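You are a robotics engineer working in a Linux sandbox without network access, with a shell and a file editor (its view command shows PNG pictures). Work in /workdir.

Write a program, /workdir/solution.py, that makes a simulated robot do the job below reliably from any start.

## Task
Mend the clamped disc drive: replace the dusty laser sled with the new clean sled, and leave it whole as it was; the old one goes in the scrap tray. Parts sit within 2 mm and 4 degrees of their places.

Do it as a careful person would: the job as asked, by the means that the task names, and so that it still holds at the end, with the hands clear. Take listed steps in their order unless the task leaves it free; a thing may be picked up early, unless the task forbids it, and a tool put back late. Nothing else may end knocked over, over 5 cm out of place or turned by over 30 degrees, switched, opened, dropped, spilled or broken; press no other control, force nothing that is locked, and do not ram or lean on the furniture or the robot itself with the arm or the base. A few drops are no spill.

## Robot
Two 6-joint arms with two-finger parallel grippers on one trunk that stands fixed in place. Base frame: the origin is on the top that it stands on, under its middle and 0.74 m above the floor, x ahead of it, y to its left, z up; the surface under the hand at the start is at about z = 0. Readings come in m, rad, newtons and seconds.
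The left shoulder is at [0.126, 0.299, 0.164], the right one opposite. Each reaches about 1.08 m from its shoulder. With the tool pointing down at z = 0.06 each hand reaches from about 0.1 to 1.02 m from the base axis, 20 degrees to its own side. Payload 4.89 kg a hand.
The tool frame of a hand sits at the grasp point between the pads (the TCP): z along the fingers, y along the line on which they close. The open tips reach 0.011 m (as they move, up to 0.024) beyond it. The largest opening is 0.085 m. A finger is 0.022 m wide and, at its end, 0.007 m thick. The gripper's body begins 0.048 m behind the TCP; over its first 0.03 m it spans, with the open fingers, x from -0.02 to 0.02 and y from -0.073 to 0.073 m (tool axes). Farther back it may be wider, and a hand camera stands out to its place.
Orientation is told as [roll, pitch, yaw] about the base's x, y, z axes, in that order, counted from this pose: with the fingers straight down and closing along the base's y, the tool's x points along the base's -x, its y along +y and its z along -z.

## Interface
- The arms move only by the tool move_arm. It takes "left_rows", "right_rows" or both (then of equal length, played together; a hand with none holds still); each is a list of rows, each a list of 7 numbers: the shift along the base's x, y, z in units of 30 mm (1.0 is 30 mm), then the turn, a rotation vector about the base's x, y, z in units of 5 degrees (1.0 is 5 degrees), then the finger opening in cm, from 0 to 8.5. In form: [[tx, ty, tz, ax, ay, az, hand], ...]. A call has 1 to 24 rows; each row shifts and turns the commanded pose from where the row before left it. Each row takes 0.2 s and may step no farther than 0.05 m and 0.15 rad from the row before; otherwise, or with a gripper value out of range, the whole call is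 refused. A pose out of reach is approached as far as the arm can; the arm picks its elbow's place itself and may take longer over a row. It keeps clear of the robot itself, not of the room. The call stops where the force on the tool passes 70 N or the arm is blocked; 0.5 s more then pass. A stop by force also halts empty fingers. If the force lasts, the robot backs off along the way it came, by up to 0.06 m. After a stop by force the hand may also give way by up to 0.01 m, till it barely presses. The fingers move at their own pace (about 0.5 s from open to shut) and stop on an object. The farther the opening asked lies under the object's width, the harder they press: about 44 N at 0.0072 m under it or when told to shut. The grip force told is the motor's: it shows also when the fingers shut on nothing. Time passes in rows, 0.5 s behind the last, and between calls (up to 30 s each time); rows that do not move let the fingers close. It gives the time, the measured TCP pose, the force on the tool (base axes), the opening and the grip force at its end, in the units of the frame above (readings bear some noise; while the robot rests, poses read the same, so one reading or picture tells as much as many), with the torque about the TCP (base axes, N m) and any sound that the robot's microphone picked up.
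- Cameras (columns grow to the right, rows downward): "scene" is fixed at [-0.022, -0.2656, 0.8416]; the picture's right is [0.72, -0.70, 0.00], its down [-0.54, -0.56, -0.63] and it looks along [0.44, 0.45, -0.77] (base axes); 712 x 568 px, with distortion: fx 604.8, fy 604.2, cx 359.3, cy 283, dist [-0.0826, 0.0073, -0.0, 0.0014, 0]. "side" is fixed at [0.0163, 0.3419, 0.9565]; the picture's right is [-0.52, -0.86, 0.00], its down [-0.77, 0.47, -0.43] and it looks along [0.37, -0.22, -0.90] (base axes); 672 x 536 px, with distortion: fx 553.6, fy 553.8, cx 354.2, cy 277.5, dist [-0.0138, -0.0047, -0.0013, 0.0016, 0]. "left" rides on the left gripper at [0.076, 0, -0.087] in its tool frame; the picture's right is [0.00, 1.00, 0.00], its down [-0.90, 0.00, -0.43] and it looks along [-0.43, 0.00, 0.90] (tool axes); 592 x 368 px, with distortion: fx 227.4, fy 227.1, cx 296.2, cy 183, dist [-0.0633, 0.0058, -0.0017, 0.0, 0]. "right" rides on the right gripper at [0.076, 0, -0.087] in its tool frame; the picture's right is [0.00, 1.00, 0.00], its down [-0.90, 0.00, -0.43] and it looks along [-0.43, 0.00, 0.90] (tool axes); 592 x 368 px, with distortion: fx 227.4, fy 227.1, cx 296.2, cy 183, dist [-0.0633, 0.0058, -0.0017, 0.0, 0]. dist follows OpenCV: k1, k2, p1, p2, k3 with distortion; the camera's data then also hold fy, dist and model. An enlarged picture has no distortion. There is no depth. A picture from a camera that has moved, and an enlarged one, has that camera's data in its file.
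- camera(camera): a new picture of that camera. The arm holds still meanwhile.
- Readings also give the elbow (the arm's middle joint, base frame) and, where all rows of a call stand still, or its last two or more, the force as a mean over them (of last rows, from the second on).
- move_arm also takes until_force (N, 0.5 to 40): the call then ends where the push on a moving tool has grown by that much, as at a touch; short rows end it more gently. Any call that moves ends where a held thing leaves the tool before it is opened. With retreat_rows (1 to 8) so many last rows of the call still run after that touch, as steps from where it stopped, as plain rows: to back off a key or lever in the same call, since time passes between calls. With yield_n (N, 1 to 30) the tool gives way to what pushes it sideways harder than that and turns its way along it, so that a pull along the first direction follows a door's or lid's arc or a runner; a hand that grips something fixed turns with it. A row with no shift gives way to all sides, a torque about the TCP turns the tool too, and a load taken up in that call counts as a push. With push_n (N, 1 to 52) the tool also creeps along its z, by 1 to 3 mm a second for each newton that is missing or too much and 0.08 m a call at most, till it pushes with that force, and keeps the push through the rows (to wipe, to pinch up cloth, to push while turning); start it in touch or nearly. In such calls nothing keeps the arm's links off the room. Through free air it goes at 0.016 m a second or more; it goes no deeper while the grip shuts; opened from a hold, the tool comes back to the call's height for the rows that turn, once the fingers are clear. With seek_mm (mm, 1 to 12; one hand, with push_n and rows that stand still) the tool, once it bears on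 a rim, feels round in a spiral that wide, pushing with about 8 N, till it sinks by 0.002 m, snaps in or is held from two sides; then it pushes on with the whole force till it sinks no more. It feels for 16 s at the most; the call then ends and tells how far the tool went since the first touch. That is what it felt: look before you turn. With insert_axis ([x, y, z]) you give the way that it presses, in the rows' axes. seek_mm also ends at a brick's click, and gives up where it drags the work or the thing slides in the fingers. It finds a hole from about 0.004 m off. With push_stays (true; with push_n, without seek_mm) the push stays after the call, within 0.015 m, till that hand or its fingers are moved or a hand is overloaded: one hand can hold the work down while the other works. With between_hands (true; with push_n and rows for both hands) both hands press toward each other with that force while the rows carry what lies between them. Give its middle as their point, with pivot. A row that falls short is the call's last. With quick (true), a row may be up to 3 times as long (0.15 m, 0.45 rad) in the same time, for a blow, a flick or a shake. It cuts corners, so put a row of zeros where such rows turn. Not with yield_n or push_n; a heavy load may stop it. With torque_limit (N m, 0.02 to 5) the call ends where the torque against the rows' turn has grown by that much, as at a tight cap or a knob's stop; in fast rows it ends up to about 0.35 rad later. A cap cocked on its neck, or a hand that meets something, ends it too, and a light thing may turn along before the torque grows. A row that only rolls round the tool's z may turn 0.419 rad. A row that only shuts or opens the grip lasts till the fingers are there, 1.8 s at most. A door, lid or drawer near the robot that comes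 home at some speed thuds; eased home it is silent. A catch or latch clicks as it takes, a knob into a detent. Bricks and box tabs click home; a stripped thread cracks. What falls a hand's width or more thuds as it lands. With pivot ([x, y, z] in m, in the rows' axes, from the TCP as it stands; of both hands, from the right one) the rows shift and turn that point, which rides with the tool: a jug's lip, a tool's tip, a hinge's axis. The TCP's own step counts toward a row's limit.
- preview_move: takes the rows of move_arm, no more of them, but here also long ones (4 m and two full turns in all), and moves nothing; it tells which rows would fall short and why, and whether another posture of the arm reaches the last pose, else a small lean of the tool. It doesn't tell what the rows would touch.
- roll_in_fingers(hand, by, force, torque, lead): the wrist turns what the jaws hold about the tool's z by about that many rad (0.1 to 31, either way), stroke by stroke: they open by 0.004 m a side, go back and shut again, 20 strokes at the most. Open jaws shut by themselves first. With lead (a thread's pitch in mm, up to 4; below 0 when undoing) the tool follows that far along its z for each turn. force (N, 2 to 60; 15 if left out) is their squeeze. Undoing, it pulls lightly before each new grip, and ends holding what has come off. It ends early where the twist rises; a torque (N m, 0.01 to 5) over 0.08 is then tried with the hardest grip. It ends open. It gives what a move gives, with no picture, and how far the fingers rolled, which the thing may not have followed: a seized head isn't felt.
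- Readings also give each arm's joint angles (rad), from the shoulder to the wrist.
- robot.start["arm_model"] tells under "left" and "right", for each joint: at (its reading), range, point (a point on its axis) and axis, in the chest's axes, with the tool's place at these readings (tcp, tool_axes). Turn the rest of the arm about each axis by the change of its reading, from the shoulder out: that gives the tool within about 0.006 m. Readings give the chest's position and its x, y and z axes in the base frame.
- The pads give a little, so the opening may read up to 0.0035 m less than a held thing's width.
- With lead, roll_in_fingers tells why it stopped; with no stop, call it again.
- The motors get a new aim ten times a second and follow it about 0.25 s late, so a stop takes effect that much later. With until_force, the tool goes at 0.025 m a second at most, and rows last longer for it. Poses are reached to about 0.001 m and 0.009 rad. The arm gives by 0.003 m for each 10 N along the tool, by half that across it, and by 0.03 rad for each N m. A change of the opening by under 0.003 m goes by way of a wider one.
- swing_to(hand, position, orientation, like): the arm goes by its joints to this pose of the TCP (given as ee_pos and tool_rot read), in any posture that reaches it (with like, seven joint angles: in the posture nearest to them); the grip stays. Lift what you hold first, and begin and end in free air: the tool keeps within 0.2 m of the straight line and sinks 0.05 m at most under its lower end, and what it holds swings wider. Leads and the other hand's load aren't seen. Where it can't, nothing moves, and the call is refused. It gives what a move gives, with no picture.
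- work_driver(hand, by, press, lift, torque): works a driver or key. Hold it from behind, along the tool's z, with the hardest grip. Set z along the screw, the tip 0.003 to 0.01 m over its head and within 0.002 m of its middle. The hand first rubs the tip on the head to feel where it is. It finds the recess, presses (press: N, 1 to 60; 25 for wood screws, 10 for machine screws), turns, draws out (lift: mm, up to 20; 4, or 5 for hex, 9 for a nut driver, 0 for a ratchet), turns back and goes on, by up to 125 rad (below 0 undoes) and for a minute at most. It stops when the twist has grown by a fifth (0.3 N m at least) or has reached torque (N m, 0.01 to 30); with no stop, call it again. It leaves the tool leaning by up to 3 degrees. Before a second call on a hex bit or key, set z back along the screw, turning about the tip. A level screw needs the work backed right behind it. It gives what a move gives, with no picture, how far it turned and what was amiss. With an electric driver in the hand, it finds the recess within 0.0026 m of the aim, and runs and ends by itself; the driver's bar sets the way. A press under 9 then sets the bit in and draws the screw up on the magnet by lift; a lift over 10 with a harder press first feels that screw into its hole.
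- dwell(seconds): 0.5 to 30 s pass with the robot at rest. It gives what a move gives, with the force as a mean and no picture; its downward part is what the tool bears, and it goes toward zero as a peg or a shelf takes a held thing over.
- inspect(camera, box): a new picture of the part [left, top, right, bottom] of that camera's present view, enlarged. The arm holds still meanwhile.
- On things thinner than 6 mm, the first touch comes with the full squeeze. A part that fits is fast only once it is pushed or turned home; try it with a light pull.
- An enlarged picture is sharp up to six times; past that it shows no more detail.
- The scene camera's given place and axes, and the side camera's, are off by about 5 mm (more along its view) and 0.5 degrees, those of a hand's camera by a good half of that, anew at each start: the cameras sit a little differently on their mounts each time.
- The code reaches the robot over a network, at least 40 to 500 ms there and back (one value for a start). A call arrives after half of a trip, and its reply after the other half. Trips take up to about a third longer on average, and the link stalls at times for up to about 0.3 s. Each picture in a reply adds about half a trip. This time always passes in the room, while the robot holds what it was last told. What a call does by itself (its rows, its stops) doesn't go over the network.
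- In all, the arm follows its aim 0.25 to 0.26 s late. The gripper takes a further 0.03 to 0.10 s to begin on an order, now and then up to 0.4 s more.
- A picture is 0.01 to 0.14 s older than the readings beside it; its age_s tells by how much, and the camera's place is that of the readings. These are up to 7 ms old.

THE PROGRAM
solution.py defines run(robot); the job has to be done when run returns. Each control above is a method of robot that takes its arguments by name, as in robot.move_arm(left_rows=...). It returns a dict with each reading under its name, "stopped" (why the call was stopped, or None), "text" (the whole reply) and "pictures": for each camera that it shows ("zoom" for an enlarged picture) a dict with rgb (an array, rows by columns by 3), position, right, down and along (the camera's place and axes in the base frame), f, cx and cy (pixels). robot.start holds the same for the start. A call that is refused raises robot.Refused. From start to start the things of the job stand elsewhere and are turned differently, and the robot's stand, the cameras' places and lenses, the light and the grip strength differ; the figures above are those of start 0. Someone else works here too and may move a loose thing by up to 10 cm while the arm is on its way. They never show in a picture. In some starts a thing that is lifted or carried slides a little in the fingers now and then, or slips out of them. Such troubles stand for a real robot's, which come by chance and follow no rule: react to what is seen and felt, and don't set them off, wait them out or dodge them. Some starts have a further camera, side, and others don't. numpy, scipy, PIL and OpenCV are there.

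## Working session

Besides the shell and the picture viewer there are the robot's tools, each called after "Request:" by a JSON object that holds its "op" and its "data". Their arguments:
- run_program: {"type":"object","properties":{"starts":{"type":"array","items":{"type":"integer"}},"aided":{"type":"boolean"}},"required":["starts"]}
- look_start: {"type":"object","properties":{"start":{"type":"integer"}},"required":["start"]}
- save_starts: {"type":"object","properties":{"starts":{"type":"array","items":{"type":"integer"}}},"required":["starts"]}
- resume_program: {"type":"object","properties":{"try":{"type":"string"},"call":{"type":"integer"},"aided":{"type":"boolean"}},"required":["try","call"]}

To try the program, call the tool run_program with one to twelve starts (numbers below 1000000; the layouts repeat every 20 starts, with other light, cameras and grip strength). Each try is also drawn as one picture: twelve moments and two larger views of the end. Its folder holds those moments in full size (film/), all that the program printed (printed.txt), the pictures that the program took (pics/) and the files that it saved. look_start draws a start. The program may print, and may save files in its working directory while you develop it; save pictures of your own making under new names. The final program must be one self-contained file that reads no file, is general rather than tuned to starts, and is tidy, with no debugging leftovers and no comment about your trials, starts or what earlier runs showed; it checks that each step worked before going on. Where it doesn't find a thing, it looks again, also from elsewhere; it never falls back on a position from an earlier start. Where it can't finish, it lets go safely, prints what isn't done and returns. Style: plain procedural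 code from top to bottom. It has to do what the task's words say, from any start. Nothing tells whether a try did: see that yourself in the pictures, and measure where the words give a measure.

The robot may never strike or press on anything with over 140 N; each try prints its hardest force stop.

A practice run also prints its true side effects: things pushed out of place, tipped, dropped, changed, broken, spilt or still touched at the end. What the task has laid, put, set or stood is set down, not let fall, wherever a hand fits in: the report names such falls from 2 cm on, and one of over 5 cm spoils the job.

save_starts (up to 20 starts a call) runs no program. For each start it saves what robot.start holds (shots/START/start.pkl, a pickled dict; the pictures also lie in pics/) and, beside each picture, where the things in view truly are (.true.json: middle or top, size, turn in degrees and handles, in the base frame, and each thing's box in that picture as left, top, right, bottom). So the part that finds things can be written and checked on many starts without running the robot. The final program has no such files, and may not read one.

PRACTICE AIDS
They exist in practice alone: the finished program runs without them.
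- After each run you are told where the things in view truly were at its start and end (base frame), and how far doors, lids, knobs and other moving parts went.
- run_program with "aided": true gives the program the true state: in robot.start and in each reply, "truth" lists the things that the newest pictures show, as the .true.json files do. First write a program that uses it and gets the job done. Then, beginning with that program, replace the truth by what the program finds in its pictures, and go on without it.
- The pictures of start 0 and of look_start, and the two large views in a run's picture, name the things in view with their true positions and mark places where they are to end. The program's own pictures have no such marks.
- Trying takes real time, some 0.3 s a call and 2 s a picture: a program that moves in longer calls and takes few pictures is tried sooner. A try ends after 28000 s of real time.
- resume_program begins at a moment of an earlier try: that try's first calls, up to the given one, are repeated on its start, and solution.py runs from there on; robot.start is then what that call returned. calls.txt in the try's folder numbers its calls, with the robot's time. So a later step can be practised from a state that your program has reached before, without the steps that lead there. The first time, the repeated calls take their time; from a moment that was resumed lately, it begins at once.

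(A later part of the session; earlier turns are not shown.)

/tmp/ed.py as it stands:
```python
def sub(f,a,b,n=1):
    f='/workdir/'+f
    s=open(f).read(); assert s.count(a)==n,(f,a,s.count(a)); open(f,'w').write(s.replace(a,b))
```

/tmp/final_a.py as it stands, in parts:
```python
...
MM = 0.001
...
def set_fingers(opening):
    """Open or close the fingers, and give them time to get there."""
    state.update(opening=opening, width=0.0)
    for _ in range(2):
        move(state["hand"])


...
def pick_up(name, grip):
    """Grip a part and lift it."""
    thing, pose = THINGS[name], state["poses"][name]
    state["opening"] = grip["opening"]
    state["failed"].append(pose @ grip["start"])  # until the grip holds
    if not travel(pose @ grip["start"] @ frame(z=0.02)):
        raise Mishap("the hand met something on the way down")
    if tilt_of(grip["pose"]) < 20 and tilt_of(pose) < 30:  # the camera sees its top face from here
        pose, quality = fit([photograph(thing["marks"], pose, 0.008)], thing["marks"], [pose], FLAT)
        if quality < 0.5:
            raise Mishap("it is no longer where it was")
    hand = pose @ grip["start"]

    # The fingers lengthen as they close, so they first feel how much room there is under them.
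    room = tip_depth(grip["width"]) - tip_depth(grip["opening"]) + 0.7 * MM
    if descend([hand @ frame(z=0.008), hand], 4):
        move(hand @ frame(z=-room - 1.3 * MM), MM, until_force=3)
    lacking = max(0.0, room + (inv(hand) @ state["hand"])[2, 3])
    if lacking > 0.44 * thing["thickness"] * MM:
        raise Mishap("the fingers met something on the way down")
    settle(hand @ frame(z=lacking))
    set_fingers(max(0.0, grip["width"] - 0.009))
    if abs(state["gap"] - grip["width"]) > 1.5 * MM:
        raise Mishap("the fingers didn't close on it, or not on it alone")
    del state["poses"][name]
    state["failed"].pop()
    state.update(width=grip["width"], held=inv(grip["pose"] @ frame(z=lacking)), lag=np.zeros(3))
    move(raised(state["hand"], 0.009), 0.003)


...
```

```bash
cd /workdir && cat src/a_head.py src/h_job.py; cat dev/build.sh; cat dev/debug.py
```

```text
"""Mend the clamped disc drive: lid off, deck plate out, swap the laser sled, plate in, lid on.

The left hand does the work. Its camera finds each thing by fitting the thing's edges to
enlarged pictures. The shut lid tells where the drive is, and so where each part has its seat.
"""
from functools import cache
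from heapq import heappop, heappush
from itertools import product

import cv2
import numpy as np
from numpy.linalg import inv, norm
from scipy.optimize import least_squares
from scipy.spatial.transform import Rotation

MM = 0.001
state = {}  # the robot, its last readings and what is known about the things; see run()


class Mishap(Exception):
    """A step went wrong, and can be tried again."""


class Unfinished(Exception):
    """The job can't be done."""


class Hidden(Unfinished):
    """A thing can't be seen, or the lid is in the way of it."""


# ---------------------------------------------------------------- the job

def survey():
    """Find the drive and all the things round it."""
    for _ in range(3):
        try:
            calibrate()
            for name in ("scrap tray", "bar mat", "block mat", "clean sled"):
                find(name)
            return
        except Mishap as mishap:
            print(f"looking round: {mishap}")
    raise Unfinished("the things couldn't be measured")


def lay_aside(name):
    """Put a part on its rest."""
    rest = rest_of(name)
    state["poses"].setdefault(name, state["poses"]["drive"] @ SEATS[name])
    if not any(bring(name, lambda: [(0, rest)], lambda pose: near(pose, rest, 0.008, 12)) for _ in range(8)):
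        raise Unfinished(f"the {name} won't lie on its rest")


def scrap(name):
    """Put a part in the scrap tray."""
    def goals():
        x, y, z = (state["poses"]["scrap tray"] @ IN_TRAY)[:3, 3]
        return [(8 * ahead + detour / 20, frame(x + ahead, y, z) @ attitude)
                for ahead in (0.0, 0.012, 0.024) for detour, attitude in THINGS[name]["attitudes"]]

    def inside(pose):
        points = carry(inv(find("scrap tray") @ IN_TRAY) @ pose, THINGS[name]["edges"][:, :3])
        return np.all(np.abs(points[:, :2]) < (0.063, 0.048)) and points[:, 2].min() < 0.0

    state["poses"].setdefault(name, state["poses"]["drive"] @ SEATS[name])
    if not any(bring(name, goals, inside) for _ in range(8)):
        raise Unfinished(f"the {name} won't go in the scrap tray")


def sled_shows_in_window():
    """Whether the window of the seated deck plate shows the sled in its seat."""
    marks = SLED["marks"][np.abs(SLED["marks"][:, 1]) < 4.5 * MM]
    place = state["poses"]["drive"] @ SEATS["clean sled"]
    look_from(vantage("clean sled", place))
    pose, quality = fit([photograph(marks, place, 0.012)], marks, [place], FLAT * (1, 1, 1, 1, 1, 0.05))
    return quality > 0.5 and near(pose, place, 1.5 * MM, 4)


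def seat(name, beneath=()):
    """Put a part into its seat in the drive. If it won't go in, see to the parts beneath it again."""
    def seated(pose):
        x, y, z = (pose - place)[:3, 3]
        return (max(np.hypot(x, y), abs(z)) < 1.1 * MM and turn_of(inv(place) @ pose) < 3
                and (name != "lid" or state["latched"]))

    place = state["poses"]["drive"] @ SEATS[name]
    for _ in range(8):
        if bring(name, lambda: [(0, place)], seated) and (name != "deck plate" or sled_shows_in_window()):
            miss = inv(place) @ state["poses"][name]
            print(f"The {name} sits {norm(miss[:3, 3]) / MM:.1f} mm and {turn_of(miss):.1f} degrees from its place.")
            return
        if beneath:
            lay_aside(name)
            seat(beneath[0], beneath[1:])
    raise Unfinished(f"the {name} won't go into its seat")


def take_off_lid():
    """Lay the lid on its block; but first put the clean sled on its stand, if it lies too near."""
    if hindrance(rest_of("lid")) > 0.25:
        lay_aside("clean sled")
    lay_aside("lid")


def fit_clean_sled():
    """Seat the clean sled. If it has got under the lid's rim, the lid goes back on the drive for a while."""
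    try:
        seat("clean sled")
    except Hidden as reason:
        if near(levelled(state["poses"]["clean sled"]), state["poses"]["drive"], 0.1, 360):
            raise
        print(f"Moving the lid: {reason}.")
        seat("lid")
        lay_aside("clean sled")
        lay_aside("lid")
        seat("clean sled")


def mend(to_do):
    """Do the steps in their order, and strike each off the list once it is checked."""
    park_right_arm()
    survey()
    take_off_lid()
    to_do.remove("take off the lid")
    lay_aside("deck plate")
    to_do.remove("take out the deck plate")
    scrap("dusty sled")
    to_do.remove("scrap the dusty sled")
    fit_clean_sled()
    to_do.remove("fit the clean sled")
    seat("deck plate", ["clean sled"])
    to_do.remove("put back the deck plate")
    seat("lid", ["deck plate", "clean sled"])
    to_do[:] = ["make sure that the dusty sled is still in the tray"]
    scrap("dusty sled")


def run(robot):
    """Mend the drive, tell how far that got, and draw the hand back."""
    hand, lens = hand_pose(robot.start), lens_of(robot.start["pictures"]["left"])
    state.update(
        robot=robot, shoulder=robot.start["arm_model"]["left"]["point"][0],
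        hand=hand, gap=robot.start["left_finger_gap"], heard=[],  # the last readings
        lens=lens, bracket=inv(hand) @ lens["camera"],  # the camera and its stated pose on the hand
        mount=np.eye(4),  # how far it is off that pose
        opening=0.085,  # the opening that the fingers are told
        width=0.0,  # the width of the held part; 0 with empty fingers
        hang=0.025,  # how far the fingers, or the held part, reach below the TCP
        borne=False,  # whether the held part has been set down
        latched=False,  # whether the lid was heard to snap in
        failed=[],  # poses of the hand in which a grip or a set-down went wrong
        table=0.0, poses={})  # the table's height, and the poses of the things that aren't held
    to_do = ["take off the lid", "take out the deck plate", "scrap the dusty sled", "fit the clean sled",
             "put back the deck plate", "shut the lid"]
    try:
        mend(to_do)
        print("The drive is mended, and the dusty sled lies in the scrap tray.")
    except (Unfinished, Mishap, robot.Refused) as reason:
        print(f"Stopped: {reason}. Not done: {'; '.join(to_do)}.")
    try:
        if state["width"]:
            let_go(state["width"] + 0.012)
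        move(raised(state["hand"], 0.25 - state["hand"][2, 3]))
    except (Mishap, robot.Refused) as reason:
        print(f"The hand couldn't be drawn back: {reason}.")
#!/bin/bash
cd /workdir
if [ "$1" = final ]; then cat src/*.py > solution.py; else cat src/*.py dev/debug.py > solution.py; fi
python3 -c "import ast;ast.parse(open('solution.py').read())" && python3 -c "import solution" && wc -l solution.py; rm -rf __pycache__


# ---- development hooks
import pickle, time, os, warnings
warnings.simplefilter("ignore")
def ps(p):
    e=Rotation.from_matrix(p[:3,:3]).as_euler('xyz',degrees=True)
    return '%.2f %.2f %.2f | %.2f %.2f %.2f'%(*(p[:3,3]*1e3),*e)
DBG=dict(n=0,call=0,truth=[],t=0)
TRUE={'lid':'taped drive lid','deck plate':'deck plate','dusty sled':'dusty laser sled','clean sled':'clean sled','scrap tray':'scrap tray'}
def tr(name):
    for t in DBG['truth'] or []:
        if t['name']==TRUE.get(name): return '  TRUE %s yaw %s tilt %s z %s'%(t['centre'][:2],t['yaw']+90,t['tilt'],t['foot_top_z'])
    return ''
DROP,MAXDROPS={},0  # {'clean sled':0.55,'dusty sled':0.5,'deck plate':0.4,'lid':0.15},6
RNG=np.random.default_rng()
class Proxy:
    def __init__(s,r): s.r=r; s.start=r.start; s.Refused=r.Refused
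    def __getattr__(s,k):
        def f(**a):
            rows=a.get('left_rows')
            if k=='move_arm' and DROP and state['width'] and rows and len(rows)>3 and np.hypot(*rows[0][:2])>0.3 and RNG.random()<DROP[DBG['name']] and DBG.get('drops',0)<MAXDROPS:
                i=RNG.integers(0,len(rows)-2); w=min(8.5,state['width']*100+1.2)
                s.r.move_arm(left_rows=rows[:i]+[r[:6]+[w] for r in rows[i:i+5]])
                s.r.dwell(seconds=0.5)
                out=s.r.move_arm(left_rows=[[0.0]*6+[rows[0][6]]]*3); DBG['call']+=2; DBG['drops']=DBG.get('drops',0)+1
                out['stopped']='TEST DROP'
            else: out=getattr(s.r,k)(**a)
            DBG['call']+=1
            if 'truth' in out: DBG['truth']=out['truth']
            if 'time_s' in out: DBG['t']=out['time_s']
            if k=='move_arm':
                snd=[l for l in out['text'].splitlines() if l.startswith('heard')]
                if out['stopped'] or snd or np.abs(out['left_ft_force']).max()>3.5:
                    print('    #%d'%DBG['call'],out['left_ee_pos'],'F',out['left_ft_force'],'gap',out['left_finger_gap'],snd,(out['stopped'] or '')[:95].replace('the force on the tool changed by as much as was asked; the comman','TOUCH'))
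            elif k=='preview_move':
                DBG['pv']=DBG.get('pv',0)+1
            else:
                DBG['n']+=1; pic=list(out['pictures'].values())[0]
                pickle.dump(dict(pic=pic,gap=state['gap'],mount=state['mount'],bracket=state['bracket'],truth=out.get('truth')),open('p%03d.pkl'%DBG['n'],'wb'))
            return out
        return f
def hook(name,after,before=None):
    old=globals()[name]
    def new(*a,**k):
        if before: before(*a,**k)
        r=old(*a,**k); after(r,*a,**k); return r
    globals()[name]=new
def _fit(r,views,marks,poses,play,*a,**k):
    DBG['q']=r[1]; DBG.setdefault('qs',[]).append((len(views),r[1],r[0],play is FREE))
hook('fit',_fit)
def qs():
    out=' '.join('%s%.2f'%('J' if n>1 else '',q) for n,q,p,f in DBG.get('qs',[])); DBG['qs']=[]; return 'q '+out
def _measure(r,name,guess):
    free=[p for n,q,p,f in DBG.get('qs',[]) if n>1 and f]
    print('  measure',name,'p%d'%DBG['n'],ps(state['poses'][name]) if r else 'FAILED',('(free %s)'%ps(free[-1]).split(' ',2)[2] if free else ''),qs(),tr(name))
hook('measure',_measure)
hook('sight',lambda r,name,*a:print('  sight',name,'p%d'%DBG['n'],None if r is None else ps(r),qs()))
hook('measure_fallen',lambda r,name,*a:print('  fallen',name,'p%d'%DBG['n'],ps(state['poses'][name])+' T%d'%tilt_of(state['poses'][name]) if r else 'FAILED',tr(name),'\n     ',qs()))
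hook('sled_shows_in_window',lambda r:print('  window p%d'%DBG['n'],r,ps(inv(state['poses']['drive']@SEATS['clean sled'])@DBG['qs'][-1][2]),qs(),tr('clean sled')))
hook('calibrate',lambda r:print('CAL',ps(state['poses']['drive']),' mount',ps(state['mount']),qs(),tr('lid')))
hook('plan',lambda r,name,*a:print('PLAN',name,'t',DBG['t'],'#%d'%DBG['call'],'pv',DBG.pop('pv',0),'hand',ps(state['poses'][name]@r[0]['start']),'->',ps(r[1]@r[0]['pose']).split('|')[1],'%d/%d'%(round(r[0]['width']*1e3),round(r[0]['opening']*1e3)),'to',ps(r[1])))
hook('pick_up',lambda r,name,g:print('  picked p%d'%DBG['n'],'gap',state['gap'],'lacking %.1f'%(-1e3*(state['held']@g['pose'])[2,3]*-1),qs()))
def _inhand(r,name):
    held=DBG['held']
    print('  in hand p%d'%DBG['n'],'LOST' if state['held'] is held else 'change '+ps(inv(held)@state['held']),qs(),tr(name))
hook('look_in_hand',_inhand,lambda name:DBG.update(held=state['held']))
hook('set_down',lambda r,name,goal:print('  set down',r,'miss',ps(inv(goal)@state['hand']@state['held'])))
hook('pick_up',lambda *a:None,lambda name,g:DBG.update(name=name))
_run=run
def run(robot):
    t=time.process_time()
    import sys,io
    real=sys.stdout; log=open('log.txt','w',buffering=1); sys.stdout=log
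    try: _run(Proxy(robot))
    finally: sys.stdout=real
    for l in open('log.txt'):
        if not l.startswith((' ','PLAN','CAL','The ')): print(l,end='')
    print(' '.join(l.split(' sits ')[1].split(' degrees')[0].replace(' mm and ','/') for l in open('log.txt') if ' sits ' in l), 'MENDED' if 'is mended' in open('log.txt').read() else 'FAILED')
    print('END t',DBG['t'],'calls',DBG['call'],'pics',DBG['n'],'cpu',round(time.process_time()-t))
```

```bash
cd /workdir && cat > solution.py <<'EOF'
def run(robot):
    print(robot.start["text"])
    for t in robot.start.get("truth", []):
        print(t)
    robot.camera(camera="left")
EOF
head -3 runs/036_start6252/calls.txt; ls runs/036_start6252/pics | head -80
```

```text
1 3.6 s move_arm
2 5.4 s move_arm
3 5.5 s camera
000_left.json
000_left.png
000_right.json
000_right.png
000_scene.json
000_scene.png
000_side.json
000_side.png
004_left.json
004_left.png
005_zoom.json
005_zoom.png
007_zoom.json
007_zoom.png
010_zoom.json
010_zoom.png
013_zoom.json
013_zoom.png
015_zoom.json
015_zoom.png
018_zoom.json
018_zoom.png
021_zoom.json
021_zoom.png
024_zoom.json
024_zoom.png
028_zoom.json
028_zoom.png
030_zoom.json
030_zoom.png
033_left.json
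033_left.png
034_zoom.json
034_zoom.png
036_zoom.json
036_zoom.png
038_zoom.json
038_zoom.png
041_left.json
041_left.png
042_zoom.json
042_zoom.png
044_zoom.json
044_zoom.png
046_zoom.json
046_zoom.png
049_left.json
049_left.png
050_zoom.json
050_zoom.png
051_zoom.json
051_zoom.png
053_left.json
053_left.png
054_zoom.json
054_zoom.png
057_zoom.json
057_zoom.png
059_zoom.json
059_zoom.png
061_left.json
061_left.png
062_zoom.json
062_zoom.png
065_zoom.json
065_zoom.png
067_zoom.json
067_zoom.png
070_zoom.json
070_zoom.png
072_zoom.json
072_zoom.png
078_zoom.json
078_zoom.png
104_zoom.json
104_zoom.png
107_zoom.json
107_zoom.png
129_zoom.json
129_zoom.png
```

Request:
{"op": "resume_program", "data": {"try": "036_start6252", "call": 128, "aided": true}}

```text
start 6252: the program ran to its end; ended at 147 s after 1 calls; force stops 1, the hardest at 70 N; side effects: drv lid is still touched; picture: runs/037_start6252/film.png
truly, at the start (base frame, m): clean sled middle [0.355, -0.097, 0.006], turned -86.0 degrees; taped drive lid middle [0.356, 0.222, 0.043], turned -90.0 degrees; drv scrap top [0.32, 0.395, 0.004], turned -90.0 degrees; leaflet middle [0.606, 0.103, 0.133], turned -85.0 degrees; scrap tray middle [0.32, 0.395, 0.013], turned -90.0 degrees
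truly, at the end (base frame, m): clean sled middle [0.3, -0.09, 0.016], turned -90.0 degrees; taped drive lid middle [0.356, 0.222, 0.042], turned -90.0 degrees; drv scrap top [0.32, 0.395, 0.004], turned -90.0 degrees; scrap tray middle [0.32, 0.395, 0.013], turned -90.0 degrees; leaflet middle [0.606, 0.103, 0.133], turned -85.0 degrees; fan motor middle [0.44, -0.494, 0.041], turned -90.0 degrees; heater coil middle [0.43, -0.595, 0.031], turned -90.0 degrees; lint filter middle [0.325, -0.56, 0.041], turned -90.0 degrees; intake grille middle [0.325, -0.51, 0.041], turned -90.0 degrees; nozzle grille middle [0.315, -0.61, 0.03], turned -90.0 degrees; leaflet middle [0.623, -0.83, 0.133], turned -90.0 degrees
left_tool_rot: [-0.002, 0.005, 1.568]
left_ft_force: [0.3, 0.2, 0.9]
left_mean force: [-0.23, 0.01, -0.88]
left_moment: [-0.02, 0.0, 0.06]
left_finger_gap: 0.0029
left_gripper_force: 22.7
left_joint angles: [0.199, -0.094, 0.0, 2.468, 2.377, 1.566, 1.766]
left_elbow: [0.019, 0.4232, 0.5883]
right_ee_pos: [0.4492, -0.5606, 0.3395]
right_tool_rot: [0.0, 0.0, 0.0]
right_ft_force: [0.7, -0.8, 0.1]
right_mean force: [-0.07, 0.21, 0.12]
right_moment: [-0.02, 0.05, 0.03]
right_finger_gap: 0.0852
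right_gripper_force: 0.1
right_joint angles: [-0.677, -0.239, 0.0, 1.798, 1.559, 1.571, -0.675]
right_elbow: [-0.0154, -0.3543, 0.576]
left joints allow a turn about the tool's z of: [4.712, -1.222]
chest position: [0.0, -0.0, 0.1641]
chest axes: [[1.0, 0.0, 0.0], [0.0, 1.0, 0.0], [0.0, 0.0, 1.0]]
heard: pop
stops so far: 1, the hardest at 70 N
stopped in row 1 (left hand): the force on the tool passed its limit at 70 N (the readings are from after the stop); the commanded pose is now the measured one
{'name': 'clean sled', 'centre': [0.3, -0.09, 0.016], 'size': [0.042, 0.024, 0.006], 'yaw': -90.0, 'tilt': 0, 'foot_top_z': [0.013, 0.019]}
{'name': 'taped drive lid', 'centre': [0.356, 0.222, 0.042], 'size': [0.132, 0.13, 0.023], 'yaw': -90.0, 'tilt': 0, 'foot_top_z': [0.031, 0.054]}
{'name': 'drv scrap', 'top': [0.32, 0.395, 0.004], 'size': [0.094, 0.124], 'yaw': -90.0}
{'name': 'scrap tray', 'centre': [0.32, 0.395, 0.013], 'size': [0.1, 0.13, 0.025], 'yaw': -90.0, 'tilt': 0, 'foot_top_z': [0.0, 0.025]}
{'name': 'leaflet', 'centre': [0.606, 0.103, 0.133], 'size': [0.42, 0.193, 0.265], 'yaw': -85.0, 'tilt': 0, 'foot_top_z': [0.0, 0.265]}
{'name': 'fan motor', 'centre': [0.44, -0.494, 0.041], 'size': [0.054, 0.072, 0.072], 'yaw': -90.0, 'tilt': 0, 'foot_top_z': [0.005, 0.077]}
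{'name': 'heater coil', 'centre': [0.43, -0.595, 0.031], 'size': [0.054, 0.052, 0.052], 'yaw': -90.0, 'tilt': 2, 'foot_top_z': [0.004, 0.058]}
{'name': 'lint filter', 'centre': [0.325, -0.56, 0.041], 'size': [0.004, 0.072, 0.072], 'yaw': -90.0, 'tilt': 0, 'foot_top_z': [0.005, 0.077]}
{'name': 'intake grille', 'centre': [0.325, -0.51, 0.041], 'size': [0.004, 0.072, 0.072], 'yaw': -90.0, 'tilt': 0, 'foot_top_z': [0.005, 0.077]}
{'name': 'nozzle grille', 'centre': [0.315, -0.61, 0.03], 'size': [0.004, 0.052, 0.052], 'yaw': -90.0, 'tilt': 0, 'foot_top_z': [0.004, 0.056]}
{'name': 'leaflet', 'centre': [0.623, -0.83, 0.133], 'size': [0.42, 0.193, 0.265], 'yaw': -90.0, 'tilt': 0, 'foot_top_z': [0.0, 0.265]}
```

```bash
cd /workdir && head -14 runs/037_start6252/printed.txt; ls runs/037_start6252 runs/037_start6252/pics | tail -8; grep -n "LID\b" -A22 src/c_model.py | sed -n 1,80p; grep -n "def tip_depth" -A8 src/*.py
```

```text
time_s: 146.4
left_ee_pos: [0.3592, 0.2221, 0.0631]
left_tool_rot: [-0.002, 0.005, 1.568]
left_ft_force: [0.3, 0.2, 0.9]
left_mean force: [-0.23, 0.01, -0.88]
left_moment: [-0.02, 0.0, 0.06]
left_finger_gap: 0.0029
left_gripper_force: 22.7
left_joint angles: [0.199, -0.094, 0.0, 2.468, 2.377, 1.566, 1.766]
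left_elbow: [0.019, 0.4232, 0.5883]
right_ee_pos: [0.4492, -0.5606, 0.3395]
right_tool_rot: [0.0, 0.0, 0.0]
right_ft_force: [0.7, -0.8, 0.1]
right_mean force: [-0.07, 0.21, 0.12]
film.png
pics
printed.txt
solution.py

runs/037_start6252/pics:
154_left.json
154_left.png
107:LID = dict(
108-    marks=np.array(outline(box(-64.9, 64.9, -65.6, 65.6), ANY, RIM, 4)
109-                   + outline(box(-59.55, -1.5, -39, 39), ANY, PRINTED, 4, z=0.45)
110-                   + outline(box(-44.35, -31.75, -35.8, 35.8), YELLOW, PRINTED, 2, z=0.45)),
111-    heights=(35, 17, 5), thickness=5, solids=[(-65, 65, -66, 66, 0), (2, 5, -14, 14, 19)],
112-    grips=grips((-90, 90), width=3, bite=-3.3, slacks=(19,), x=3.5),
113-    attitudes=[(abs(turn) / 200, frame(yaw=turn)) for turn in (0, -90, 90)])
114-PLATE = dict(
115-    marks=np.array(outline(box(-37.9, 37.9, -25.9, 25.9), COPPER, RIM, 2, rounding=4)
116-                   + outline(box(-29.9, 2, -7.1, 7.1)[::-1], ANY, RIM, 2)
117-                   + circle(20, 0, 12.35, GREY, 40, z=0.2)
118-                   + outline(box(-25.8, -11.9, -13.7, -12.3), DARK, PRINTED, 3)
119-                   + outline(box(-25.8, -11.9, -19.7, -18.3), DARK, PRINTED, 3)),
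120-    heights=(34, 14), thickness=8, solids=[(-38, 38, -26, 26, 0)],
121-    attitudes=attitudes(breadth=52, thickness=8, yaw=0),
122-    grips=both_faces(grips((0, 180), width=52, bite=5.3, slacks=(12, 7), shifts=(8, 16, 24))
123-                     + grips((0, 180), width=52, bite=13, slacks=(12,), shifts=(12, 24), leans=STEEP), 8, 70, 8)
124-    + both_faces(grips((-90, 90), width=76, bite=5.3, slacks=(8,), shifts=(8, 16), cost=1)
125-                 + grips((-90, 90), width=76, bite=13, slacks=(8,), shifts=(8, 16), leans=STEEP), 8, 52, 1.2))
126-SLED = dict(
127-    marks=np.array(outline([(12, -13.8), (12, 13.8), (9, 13.8), (9, 20.9), (-9, 20.9), (-9, 13.8), (-12, 13.8),
128-                            (-12, -13.8), (-9, -13.8), (-9, -20.9), (9, -20.9), (9, -13.8)], ANY, RIM, 1.2)
129-                   + outline(box(-12, -5.9, -12, 12), AMBER, PRINTED, 1.2, z=0.35)
--
168:THINGS = {"lid": LID, "deck plate": PLATE, "dusty sled": SLED, "clean sled": SLED, "scrap tray": TRAY,
169-          "block mat": BLOCK_MAT, "bar mat": BAR_MAT, "drive": DRIVE}
170-
171-# Where a part's top face comes to lie: in the drive, laid aside on a mat, and in the tray.
172-SEATS = {"lid": frame(), "deck plate": frame(-20.5 * MM, 0, -3.1 * MM),
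173-         "dusty sled": frame(-36.5 * MM, 0, -5.2 * MM), "clean sled": frame(-36.5 * MM, 0, -5.2 * MM)}
174-STAND = "block mat", frame(-83.8 * MM, 40 * MM, 15.3 * MM)
175-RESTS = {"lid": ("block mat", frame(36.7 * MM, 0, 14.9 * MM)), "dusty sled": STAND, "clean sled": STAND,
176-         "deck plate": ("bar mat", frame(0.5 * MM, -36.2 * MM, 16.2 * MM))}
177-IN_TRAY = frame(z=-15.2 * MM)
src/c_model.py:65:def tip_depth(gap):
src/c_model.py-66-    """How far the fingertips reach beyond the TCP at an opening."""
src/c_model.py-67-    return np.interp(gap / MM, [0, 10, 20, 30, 40, 50, 60, 70, 85],
src/c_model.py-68-                     [24.0, 24.2, 24.1, 23.5, 22.4, 20.9, 18.9, 16.0, 10.8]) * MM
src/c_model.py-69-
src/c_model.py-70-
src/c_model.py-71-def grips(yaws, width, bite, slacks, shifts=(), leans=(0, -6, 6, -13, 13), twists=(0,), x=0.0, cost=0.0):
src/c_model.py-72-    """Ways to hold a thing, with the fingertips `bite` below its top and opened by a slack before.
src/c_model.py-73-
```

Request:
{"op": "resume_program", "data": {"try": "036_start6252", "call": 127, "aided": true}}

```text
start 6252: the program ran to its end; ended at 146 s after 1 calls; force stops 0; side effects: none; picture: runs/038_start6252/film.png
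truly, at the start (base frame, m): clean sled middle [0.355, -0.097, 0.006], turned -86.0 degrees; taped drive lid middle [0.356, 0.222, 0.043], turned -90.0 degrees; drv scrap top [0.32, 0.395, 0.004], turned -90.0 degrees; leaflet middle [0.606, 0.103, 0.133], turned -85.0 degrees; scrap tray middle [0.32, 0.395, 0.013], turned -90.0 degrees
truly, at the end (base frame, m): clean sled middle [0.3, -0.09, 0.016], turned -90.0 degrees; taped drive lid middle [0.356, 0.222, 0.043], turned -90.0 degrees; drv scrap top [0.32, 0.395, 0.004], turned -90.0 degrees; scrap tray middle [0.32, 0.395, 0.013], turned -90.0 degrees; leaflet middle [0.606, 0.103, 0.133], turned -85.0 degrees; fan motor middle [0.44, -0.494, 0.041], turned -90.0 degrees; heater coil middle [0.43, -0.595, 0.031], turned -90.0 degrees; lint filter middle [0.325, -0.56, 0.041], turned -90.0 degrees; intake grille middle [0.325, -0.51, 0.041], turned -90.0 degrees; nozzle grille middle [0.315, -0.61, 0.03], turned -90.0 degrees; leaflet middle [0.623, -0.83, 0.133], turned -90.0 degrees
time_s: 145.4
left_ee_pos: [0.3599, 0.2221, 0.0633]
left_tool_rot: [-0.003, 0.005, 1.568]
left_ft_force: [0.3, 0.0, 0.8]
left_moment: [0.02, 0.01, -0.03]
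left_finger_gap: 0.0218
left_gripper_force: 0.0
left_joint angles: [0.199, -0.094, 0.0, 2.47, 2.379, 1.567, 1.765]
left_elbow: [0.0237, 0.4215, 0.5861]
right_ee_pos: [0.4491, -0.5605, 0.3396]
right_tool_rot: [0.0, 0.0, 0.0]
right_ft_force: [0.3, 0.6, 0.1]
right_moment: [0.03, -0.03, 0.0]
right_finger_gap: 0.0852
right_gripper_force: 0.0
right_joint angles: [-0.677, -0.239, 0.0, 1.798, 1.559, 1.571, -0.675]
right_elbow: [-0.0127, -0.3512, 0.5753]
left joints allow a turn about the tool's z of: [4.712, -1.222]
chest position: [0.0, -0.0, 0.1641]
chest axes: [[1.0, 0.0, 0.0], [0.0, 1.0, 0.0], [0.0, 0.0, 1.0]]
{'name': 'clean sled', 'centre': [0.3, -0.09, 0.016], 'size': [0.042, 0.024, 0.006], 'yaw': -90.0, 'tilt': 0, 'foot_top_z': [0.013, 0.019]}
{'name': 'taped drive lid', 'centre': [0.356, 0.222, 0.043], 'size': [0.132, 0.13, 0.023], 'yaw': -90.0, 'tilt': 0, 'foot_top_z': [0.031, 0.054]}
{'name': 'drv scrap', 'top': [0.32, 0.395, 0.004], 'size': [0.094, 0.124], 'yaw': -90.0}
{'name': 'scrap tray', 'centre': [0.32, 0.395, 0.013], 'size': [0.1, 0.13, 0.025], 'yaw': -90.0, 'tilt': 0, 'foot_top_z': [0.0, 0.025]}
{'name': 'leaflet', 'centre': [0.606, 0.103, 0.133], 'size': [0.42, 0.193, 0.265], 'yaw': -85.0, 'tilt': 0, 'foot_top_z': [0.0, 0.265]}
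{'name': 'fan motor', 'centre': [0.44, -0.494, 0.041], 'size': [0.054, 0.072, 0.072], 'yaw': -90.0, 'tilt': 0, 'foot_top_z': [0.005, 0.077]}
{'name': 'heater coil', 'centre': [0.43, -0.595, 0.031], 'size': [0.054, 0.052, 0.052], 'yaw': -90.0, 'tilt': 2, 'foot_top_z': [0.004, 0.058]}
{'name': 'lint filter', 'centre': [0.325, -0.56, 0.041], 'size': [0.004, 0.072, 0.072], 'yaw': -90.0, 'tilt': 0, 'foot_top_z': [0.005, 0.077]}
{'name': 'intake grille', 'centre': [0.325, -0.51, 0.041], 'size': [0.004, 0.072, 0.072], 'yaw': -90.0, 'tilt': 0, 'foot_top_z': [0.005, 0.077]}
{'name': 'nozzle grille', 'centre': [0.315, -0.61, 0.03], 'size': [0.004, 0.052, 0.052], 'yaw': -90.0, 'tilt': 0, 'foot_top_z': [0.004, 0.056]}
{'name': 'leaflet', 'centre': [0.623, -0.83, 0.133], 'size': [0.42, 0.193, 0.265], 'yaw': -90.0, 'tilt': 0, 'foot_top_z': [0.0, 0.265]}
```

```bash
cd /workdir && cat > solution.py <<'EOF'
def show(tag, r):
    print(tag, r["time_s"], r["left_ee_pos"], r["left_ft_force"], r["left_finger_gap"], r["left_gripper_force"],
          [l for l in r["text"].splitlines() if l.startswith("heard")], (r["stopped"] or "")[:90])
def run(robot):
    show("start", robot.start)
    for op in (0.0, 0.0, 2.2, 2.2, 0.0, 0.0):
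        show(op, robot.move_arm(left_rows=[[0.0] * 6 + [op]] * 2))
EOF
```

```text
(no output)
```

Request:
{"op": "resume_program", "data": {"try": "036_start6252", "call": 127}}

```text
start 6252: the program ran to its end; ended at 152 s after 6 calls; force stops 1, the hardest at 70 N; side effects: drv lid is still touched; picture: runs/039_start6252/film.png
truly, at the start (base frame, m): clean sled middle [0.355, -0.097, 0.006], turned -86.0 degrees; taped drive lid middle [0.356, 0.222, 0.043], turned -90.0 degrees; drv scrap top [0.32, 0.395, 0.004], turned -90.0 degrees; leaflet middle [0.606, 0.103, 0.133], turned -85.0 degrees; scrap tray middle [0.32, 0.395, 0.013], turned -90.0 degrees
truly, at the end (base frame, m): clean sled middle [0.3, -0.09, 0.016], turned -90.0 degrees; taped drive lid middle [0.356, 0.222, 0.042], turned -90.0 degrees; drv scrap top [0.32, 0.395, 0.004], turned -90.0 degrees; scrap tray middle [0.32, 0.395, 0.013], turned -90.0 degrees; leaflet middle [0.606, 0.103, 0.133], turned -85.0 degrees; fan motor middle [0.44, -0.494, 0.041], turned -90.0 degrees; heater coil middle [0.43, -0.595, 0.031], turned -90.0 degrees; lint filter middle [0.325, -0.56, 0.041], turned -90.0 degrees; intake grille middle [0.325, -0.51, 0.041], turned -90.0 degrees; nozzle grille middle [0.315, -0.61, 0.03], turned -90.0 degrees; leaflet middle [0.623, -0.83, 0.133], turned -90.0 degrees
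start 145.4 [0.3599, 0.2221, 0.0633] [0.3, 0.0, 0.8] 0.0218 0.0 [] 
0.0 146.4 [0.3595, 0.222, 0.063] [-0.5, -0.8, -0.6] 0.003 22.6 ['heard: pop'] stopped in row 1 (left hand): the force on the tool passed its limit at 70 N (the readings
0.0 147.7 [0.3595, 0.2219, 0.063] [-0.5, 0.7, 1.0] 0.003 23.0 ['heard: snap'] 
2.2 148.9 [0.3595, 0.2219, 0.063] [0.4, 0.2, -0.8] 0.0219 0.1 [] 
2.2 149.9 [0.3595, 0.2219, 0.063] [0.5, -0.2, -0.4] 0.0219 0.0 [] 
0.0 151.1 [0.3595, 0.2219, 0.063] [0.4, 0.1, 0.7] 0.0027 23.0 [] 
0.0 152.1 [0.3595, 0.2219, 0.063] [0.7, 0.8, 0.5] 0.0027 22.8 []
```

```bash
cd /workdir && cat > solution.py <<'EOF'
import numpy as np
def info(r):
    snd = [l[7:] for l in r["text"].splitlines() if l.startswith("heard")]
    return "x%.1f z%.1f g%.1f %s%s" % (r["left_ee_pos"][0]*1e3, r["left_ee_pos"][2]*1e3, r["left_finger_gap"]*1e3, ",".join(snd), " STOP" + r["stopped"].split(" at ")[-1][:5] if r["stopped"] else "")
def run(robot):
    r = robot.start
    home = np.array(r["left_ee_pos"]); home[0] = 0.3595
    def go(r, goal, op):
        for _ in range(3):
            d = (goal - np.array(r["left_ee_pos"])) * 0.7 / 0.03
            r = robot.move_arm(left_rows=[[*d, 0, 0, 0, op], [0.0]*6 + [op]])
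        return r
    for name, stages in (("staged4.5", (0.45, 0.0)), ("staged6", (0.6, 0.0)), ("staged 7,3.5", (0.7, 0.35, 0.0)), ("direct", (0.0,))):
        for off in (0.4, -0.4, 0.8, -0.8, 1.2, -1.2):
            r = go(r, home + (off * 1e-3, 0, 0), 2.2)
            out = [info(r)]
            for op in stages + (0.0,):
                r = robot.move_arm(left_rows=[[0.0] * 6 + [op]] * 2)
                out.append(info(r))
            r = robot.move_arm(left_rows=[[0.0] * 6 + [2.2]] * 2)
            out.append(info(r))
            print(name, off, " | ".join(out))
EOF
```

```text
(no output)
```

Request:
{"op": "resume_program", "data": {"try": "036_start6252", "call": 127}}

```text
start 6252: the program ran to its end; ended at 334 s after 168 calls; force stops 0; side effects: none; picture: runs/040_start6252/film.png
truly, at the start (base frame, m): clean sled middle [0.355, -0.097, 0.006], turned -86.0 degrees; taped drive lid middle [0.356, 0.222, 0.043], turned -90.0 degrees; drv scrap top [0.32, 0.395, 0.004], turned -90.0 degrees; leaflet middle [0.606, 0.103, 0.133], turned -85.0 degrees; scrap tray middle [0.32, 0.395, 0.013], turned -90.0 degrees
truly, at the end (base frame, m): clean sled middle [0.3, -0.09, 0.016], turned -90.0 degrees; taped drive lid middle [0.355, 0.222, 0.044], turned -90.0 degrees; drv scrap top [0.32, 0.395, 0.004], turned -90.0 degrees; scrap tray middle [0.32, 0.395, 0.013], turned -90.0 degrees; leaflet middle [0.606, 0.103, 0.133], turned -85.0 degrees; fan motor middle [0.44, -0.494, 0.041], turned -90.0 degrees; heater coil middle [0.43, -0.595, 0.031], turned -90.0 degrees; lint filter middle [0.325, -0.56, 0.041], turned -90.0 degrees; intake grille middle [0.325, -0.51, 0.041], turned -90.0 degrees; nozzle grille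 middle [0.315, -0.61, 0.03], turned -90.0 degrees; leaflet middle [0.623, -0.83, 0.133], turned -90.0 degrees
z63.5 g22.1  | x358.3 z63.5 g3.9  | x358.4 z63.5 g3.0  | x358.4 z63.5 g3.0  | x358.4 z63.4 g22.1 
staged4.5 1.2 x360.8 z63.4 g22.1  | x359.6 z63.2 g4.8  | x358.8 z62.8 g2.7  | x358.8 z62.8 g2.7  | x358.7 z62.8 g22.0 
staged4.5 -1.2 x358.6 z63.7 g22.0  | x358.6 z63.7 g3.9  | x358.6 z63.7 g2.4  | x358.6 z63.7 g2.4  | x358.6 z63.6 g22.1 
staged6 0.4 x359.5 z63.5 g22.1  | x359.5 z63.5 g5.8  | x358.7 z63.2 g2.6  | x358.7 z63.2 g2.6  | x359.3 z63.2 g22.1 
staged6 -0.4 x359.2 z64.2 g22.1  | x359.3 z64.2 g6.3  | x358.8 z64.1 g2.7  | x358.8 z64.1 g2.7  | x358.8 z64.0 g22.0 
staged6 0.8 x360.0 z62.8 g22.0  | x360.0 z62.8 g5.9  | x358.9 z62.4 g2.6  | x358.9 z62.4 g2.6  | x360.7 z62.7 g22.1 
staged6 -0.8 x359.0 z63.1 g22.1  | x359.0 z63.0 g6.1  | x358.5 z62.9 g2.9  | x358.5 z62.9 g2.9  | x358.8 z63.3 g22.0 
staged6 1.2 x360.8 z63.3 g22.0  | x360.5 z63.2 g6.7  | x359.8 z63.0 g2.7 pop | x359.8 z63.0 g2.7  | x361.1 z63.8 g21.9 
staged6 -1.2 x357.9 z62.6 g21.9  | x357.9 z62.6 g6.1  | x358.3 z62.6 g3.0  | x358.3 z62.7 g3.0  | x358.3 z62.6 g22.3 
staged 7,3.5 0.4 x359.7 z63.1 g22.3  | x359.9 z63.1 g8.0  | x359.8 z63.1 g3.3  | x359.6 z63.0 g2.8  | x359.6 z63.0 g2.8  | x359.6 z63.0 g22.0 snap
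staged 7,3.5 -0.4 x358.8 z62.8 g22.0  | x358.8 z62.7 g7.7  | x358.8 z62.7 g4.0  | x359.3 z62.8 g2.8  | x359.3 z62.8 g2.8  | x358.3 z62.6 g21.9 
staged 7,3.5 0.8 x361.1 z63.8 g21.9  | x361.1 z63.7 g8.1  | x360.3 z63.5 g4.6  | x359.3 z63.0 g2.6  | x359.3 z63.0 g2.6  | x359.3 z62.9 g22.0 
staged 7,3.5 -0.8 x358.4 z63.1 g22.0  | x358.4 z63.1 g7.8  | x359.0 z62.8 g3.8  | x359.5 z62.9 g2.8  | x359.5 z62.9 g2.8  | x358.6 z62.8 g21.8 
staged 7,3.5 1.2 x361.5 z63.9 g21.8  | x361.5 z63.8 g7.6  | x360.1 z63.5 g4.1  | x359.4 z63.2 g2.9  | x359.4 z63.2 g2.9  | x359.3 z63.1 g22.2 
staged 7,3.5 -1.2 x357.7 z63.3 g22.2  | x357.9 z63.1 g6.1  | x358.8 z63.1 g3.5  | x358.4 z63.1 g2.8 pop | x358.4 z63.1 g2.8  | x357.5 z63.1 g21.9 
direct 0.4 x359.6 z63.6 g21.9  | x359.4 z63.5 g2.9  | x359.4 z63.6 g2.9  | x359.4 z63.5 g21.9 
direct -0.4 x359.0 z62.3 g21.9  | x359.0 z62.3 g2.7  | x359.0 z62.3 g2.7  | x359.0 z62.3 g21.9 snap
direct 0.8 x360.6 z63.3 g21.9  | x359.7 z63.9 g2.8 pop | x359.7 z63.9 g2.8  | x361.4 z64.0 g21.9 
direct -0.8 x358.6 z64.1 g21.9  | x358.6 z64.1 g2.9  | x358.6 z64.1 g2.9  | x358.6 z64.0 g21.9 snap
direct 1.2 x360.8 z63.1 g21.9  | x359.7 z63.0 g3.2 pop | x359.7 z63.0 g3.2  | x360.5 z63.0 g22.1 
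direct -1.2 x358.3 z63.9 g22.1  | x358.5 z63.9 g2.9  | x358.5 z63.9 g2.9  | x358.4 z63.9 g21.9
```

```bash
cd /workdir && cat > solution.py <<'EOF'
import numpy as np
def run(robot):
    r = robot.start
    home = np.array(r["left_ee_pos"]); home[0] = 0.3592
    def go(r, goal, op):
        for _ in range(3):
            d = (goal - np.array(r["left_ee_pos"])) * 0.7 / 0.03
            r = robot.move_arm(left_rows=[[*d, 0, 0, 0, op], [0.0]*6 + [op]])
        return r
    for limit in (40, 20):
        for name, stages in (("direct", (0.0,)), ("4.5", (0.45, 0.0)), ("7,3.5", (0.7, 0.35, 0.0)), ("3", (0.3, 0.0))):
            out = []
            for off in (0.5, -0.5, 0.8, -0.8, 1.1, -1.1):
                r = go(r, home + (off * 1e-3, 0, 0), 2.2)
                x0, hit, snd = r["left_ee_pos"][0], "", ""
                for op in stages:
                    r = robot.move_arm(left_rows=[[np.sign(off) * 0.001, 0, 0, 0, 0, 0, op]] * 4, until_force=limit)
                    hit += "X" if r["stopped"] else "."
                    snd += "p" if "pop" in r["text"] else ""
                r = robot.move_arm(left_rows=[[0.0] * 6 + [0]] * 2)
                out.append("%+.1f%s%s" % ((x0 - r["left_ee_pos"][0]) * 1e3, hit, snd))
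                r = robot.move_arm(left_rows=[[0.0] * 6 + [2.2]] * 2)
            print(limit, name, " ".join(out))
EOF
```

```text
(no output)
```

Request:
{"op": "resume_program", "data": {"try": "036_start6252", "call": 127}}

```text
start 6252: the program ran to its end; ended at 558 s after 336 calls; force stops 0; side effects: none; picture: runs/041_start6252/film.png
truly, at the start (base frame, m): clean sled middle [0.355, -0.097, 0.006], turned -86.0 degrees; taped drive lid middle [0.356, 0.222, 0.043], turned -90.0 degrees; drv scrap top [0.32, 0.395, 0.004], turned -90.0 degrees; leaflet middle [0.606, 0.103, 0.133], turned -85.0 degrees; scrap tray middle [0.32, 0.395, 0.013], turned -90.0 degrees
truly, at the end (base frame, m): clean sled middle [0.3, -0.09, 0.016], turned -90.0 degrees; taped drive lid middle [0.355, 0.222, 0.044], turned -90.0 degrees; drv scrap top [0.32, 0.395, 0.004], turned -90.0 degrees; scrap tray middle [0.32, 0.395, 0.013], turned -90.0 degrees; leaflet middle [0.606, 0.103, 0.133], turned -85.0 degrees; fan motor middle [0.44, -0.494, 0.041], turned -90.0 degrees; heater coil middle [0.43, -0.595, 0.031], turned -90.0 degrees; lint filter middle [0.325, -0.56, 0.041], turned -90.0 degrees; intake grille middle [0.325, -0.51, 0.041], turned -90.0 degrees; nozzle grille middle [0.315, -0.61, 0.03], turned -90.0 degrees; leaflet middle [0.623, -0.83, 0.133], turned -90.0 degrees
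40 direct +0.5. -0.2. +0.4. -0.3.p +0.0.p -0.7.p
40 4.5 +1.4.. +0.0.. +0.7.. -0.6.. +0.6..p +0.0..
40 7,3.5 +0.2... -0.1... +1.0... -0.9...p +0.3... -0.3...p
40 3 +0.4.. -1.4.. +0.2..p -1.1.. +0.9..p -0.7..
20 direct +0.3. +0.0. +1.1X -0.4.p +1.0Xp -0.3.
20 4.5 +0.5.. -0.5..p -0.1..p +0.0.. +1.1.. -0.4..p
20 7,3.5 +0.3... +0.1... +0.8...p -0.1... +0.4... -0.5...p
20 3 -0.1X.p -0.3.. +1.0X.p -0.2.. +1.6.. +0.0..p
```

```bash
cd /workdir && cat > solution.py <<'EOF'
def show(tag, r):
    print(tag, r["time_s"], r["left_ee_pos"], r["left_ft_force"], r["left_finger_gap"], r["left_gripper_force"],
          [l for l in r["text"].splitlines() if l.startswith("heard")], (r["stopped"] or "")[:90])
def run(robot):
    show("start", robot.start)
    for op in (0.45, 0.45, 0.0, 0.0):
        show(op, robot.move_arm(left_rows=[[0.0] * 6 + [op]] * 2))
EOF
```

```text
(no output)
```

Request:
{"op": "resume_program", "data": {"try": "036_start6252", "call": 127}}

```text
start 6252: the program ran to its end; ended at 150 s after 4 calls; force stops 0; side effects: drv lid is still touched; picture: runs/042_start6252/film.png
truly, at the start (base frame, m): clean sled middle [0.355, -0.097, 0.006], turned -86.0 degrees; taped drive lid middle [0.356, 0.222, 0.043], turned -90.0 degrees; drv scrap top [0.32, 0.395, 0.004], turned -90.0 degrees; leaflet middle [0.606, 0.103, 0.133], turned -85.0 degrees; scrap tray middle [0.32, 0.395, 0.013], turned -90.0 degrees
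truly, at the end (base frame, m): clean sled middle [0.3, -0.09, 0.016], turned -90.0 degrees; taped drive lid middle [0.356, 0.222, 0.043], turned -90.0 degrees; drv scrap top [0.32, 0.395, 0.004], turned -90.0 degrees; scrap tray middle [0.32, 0.395, 0.013], turned -90.0 degrees; leaflet middle [0.606, 0.103, 0.133], turned -85.0 degrees; fan motor middle [0.44, -0.494, 0.041], turned -90.0 degrees; heater coil middle [0.43, -0.595, 0.031], turned -90.0 degrees; lint filter middle [0.325, -0.56, 0.041], turned -90.0 degrees; intake grille middle [0.325, -0.51, 0.041], turned -90.0 degrees; nozzle grille middle [0.315, -0.61, 0.03], turned -90.0 degrees; leaflet middle [0.623, -0.83, 0.133], turned -90.0 degrees
start 145.4 [0.3599, 0.2221, 0.0633] [0.3, 0.0, 0.8] 0.0218 0.0 [] 
0.45 146.7 [0.3596, 0.222, 0.0632] [-0.7, 0.6, -0.7] 0.004 0.8 [] 
0.45 147.7 [0.3596, 0.222, 0.0632] [-2.2, -0.6, -0.1] 0.004 0.9 [] 
0.0 148.9 [0.359, 0.2217, 0.063] [-2.5, 0.2, -0.8] 0.0027 22.6 [] 
0.0 149.9 [0.359, 0.2217, 0.063] [-2.3, -0.2, -0.4] 0.0027 22.8 []
```

```bash
cd /workdir && python3 - <<'EOF'
exec(open('/tmp/ed.py').read())
sub('src/g_hold.py', '''    set_fingers(max(0.0, grip["width"] - 0.009))
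''', '''    if grip["width"] < 6 * MM:  # a thin thing is met with the full squeeze, so the last stroke is kept short
        set_fingers(grip["width"] + 1.5 * MM)
    set_fingers(max(0.0, grip["width"] - 0.009))
''')
EOF
dev/build.sh final && diff solution.py /tmp/final_a.py; cp solution.py /tmp/final_b.py; rm -rf /tmp/src_v10; cp -r src /tmp/src_v10; awk 'length>120' solution.py | wc -l; md5sum solution.py
```

```text
1143 solution.py
896,897d895
<     if grip["width"] < 6 * MM:  # a thin thing is met with the full squeeze, so the last stroke is kept short
<         set_fingers(grip["width"] + 1.5 * MM)
0
5ffdb25c245599c939ed37980c924627  solution.py
```

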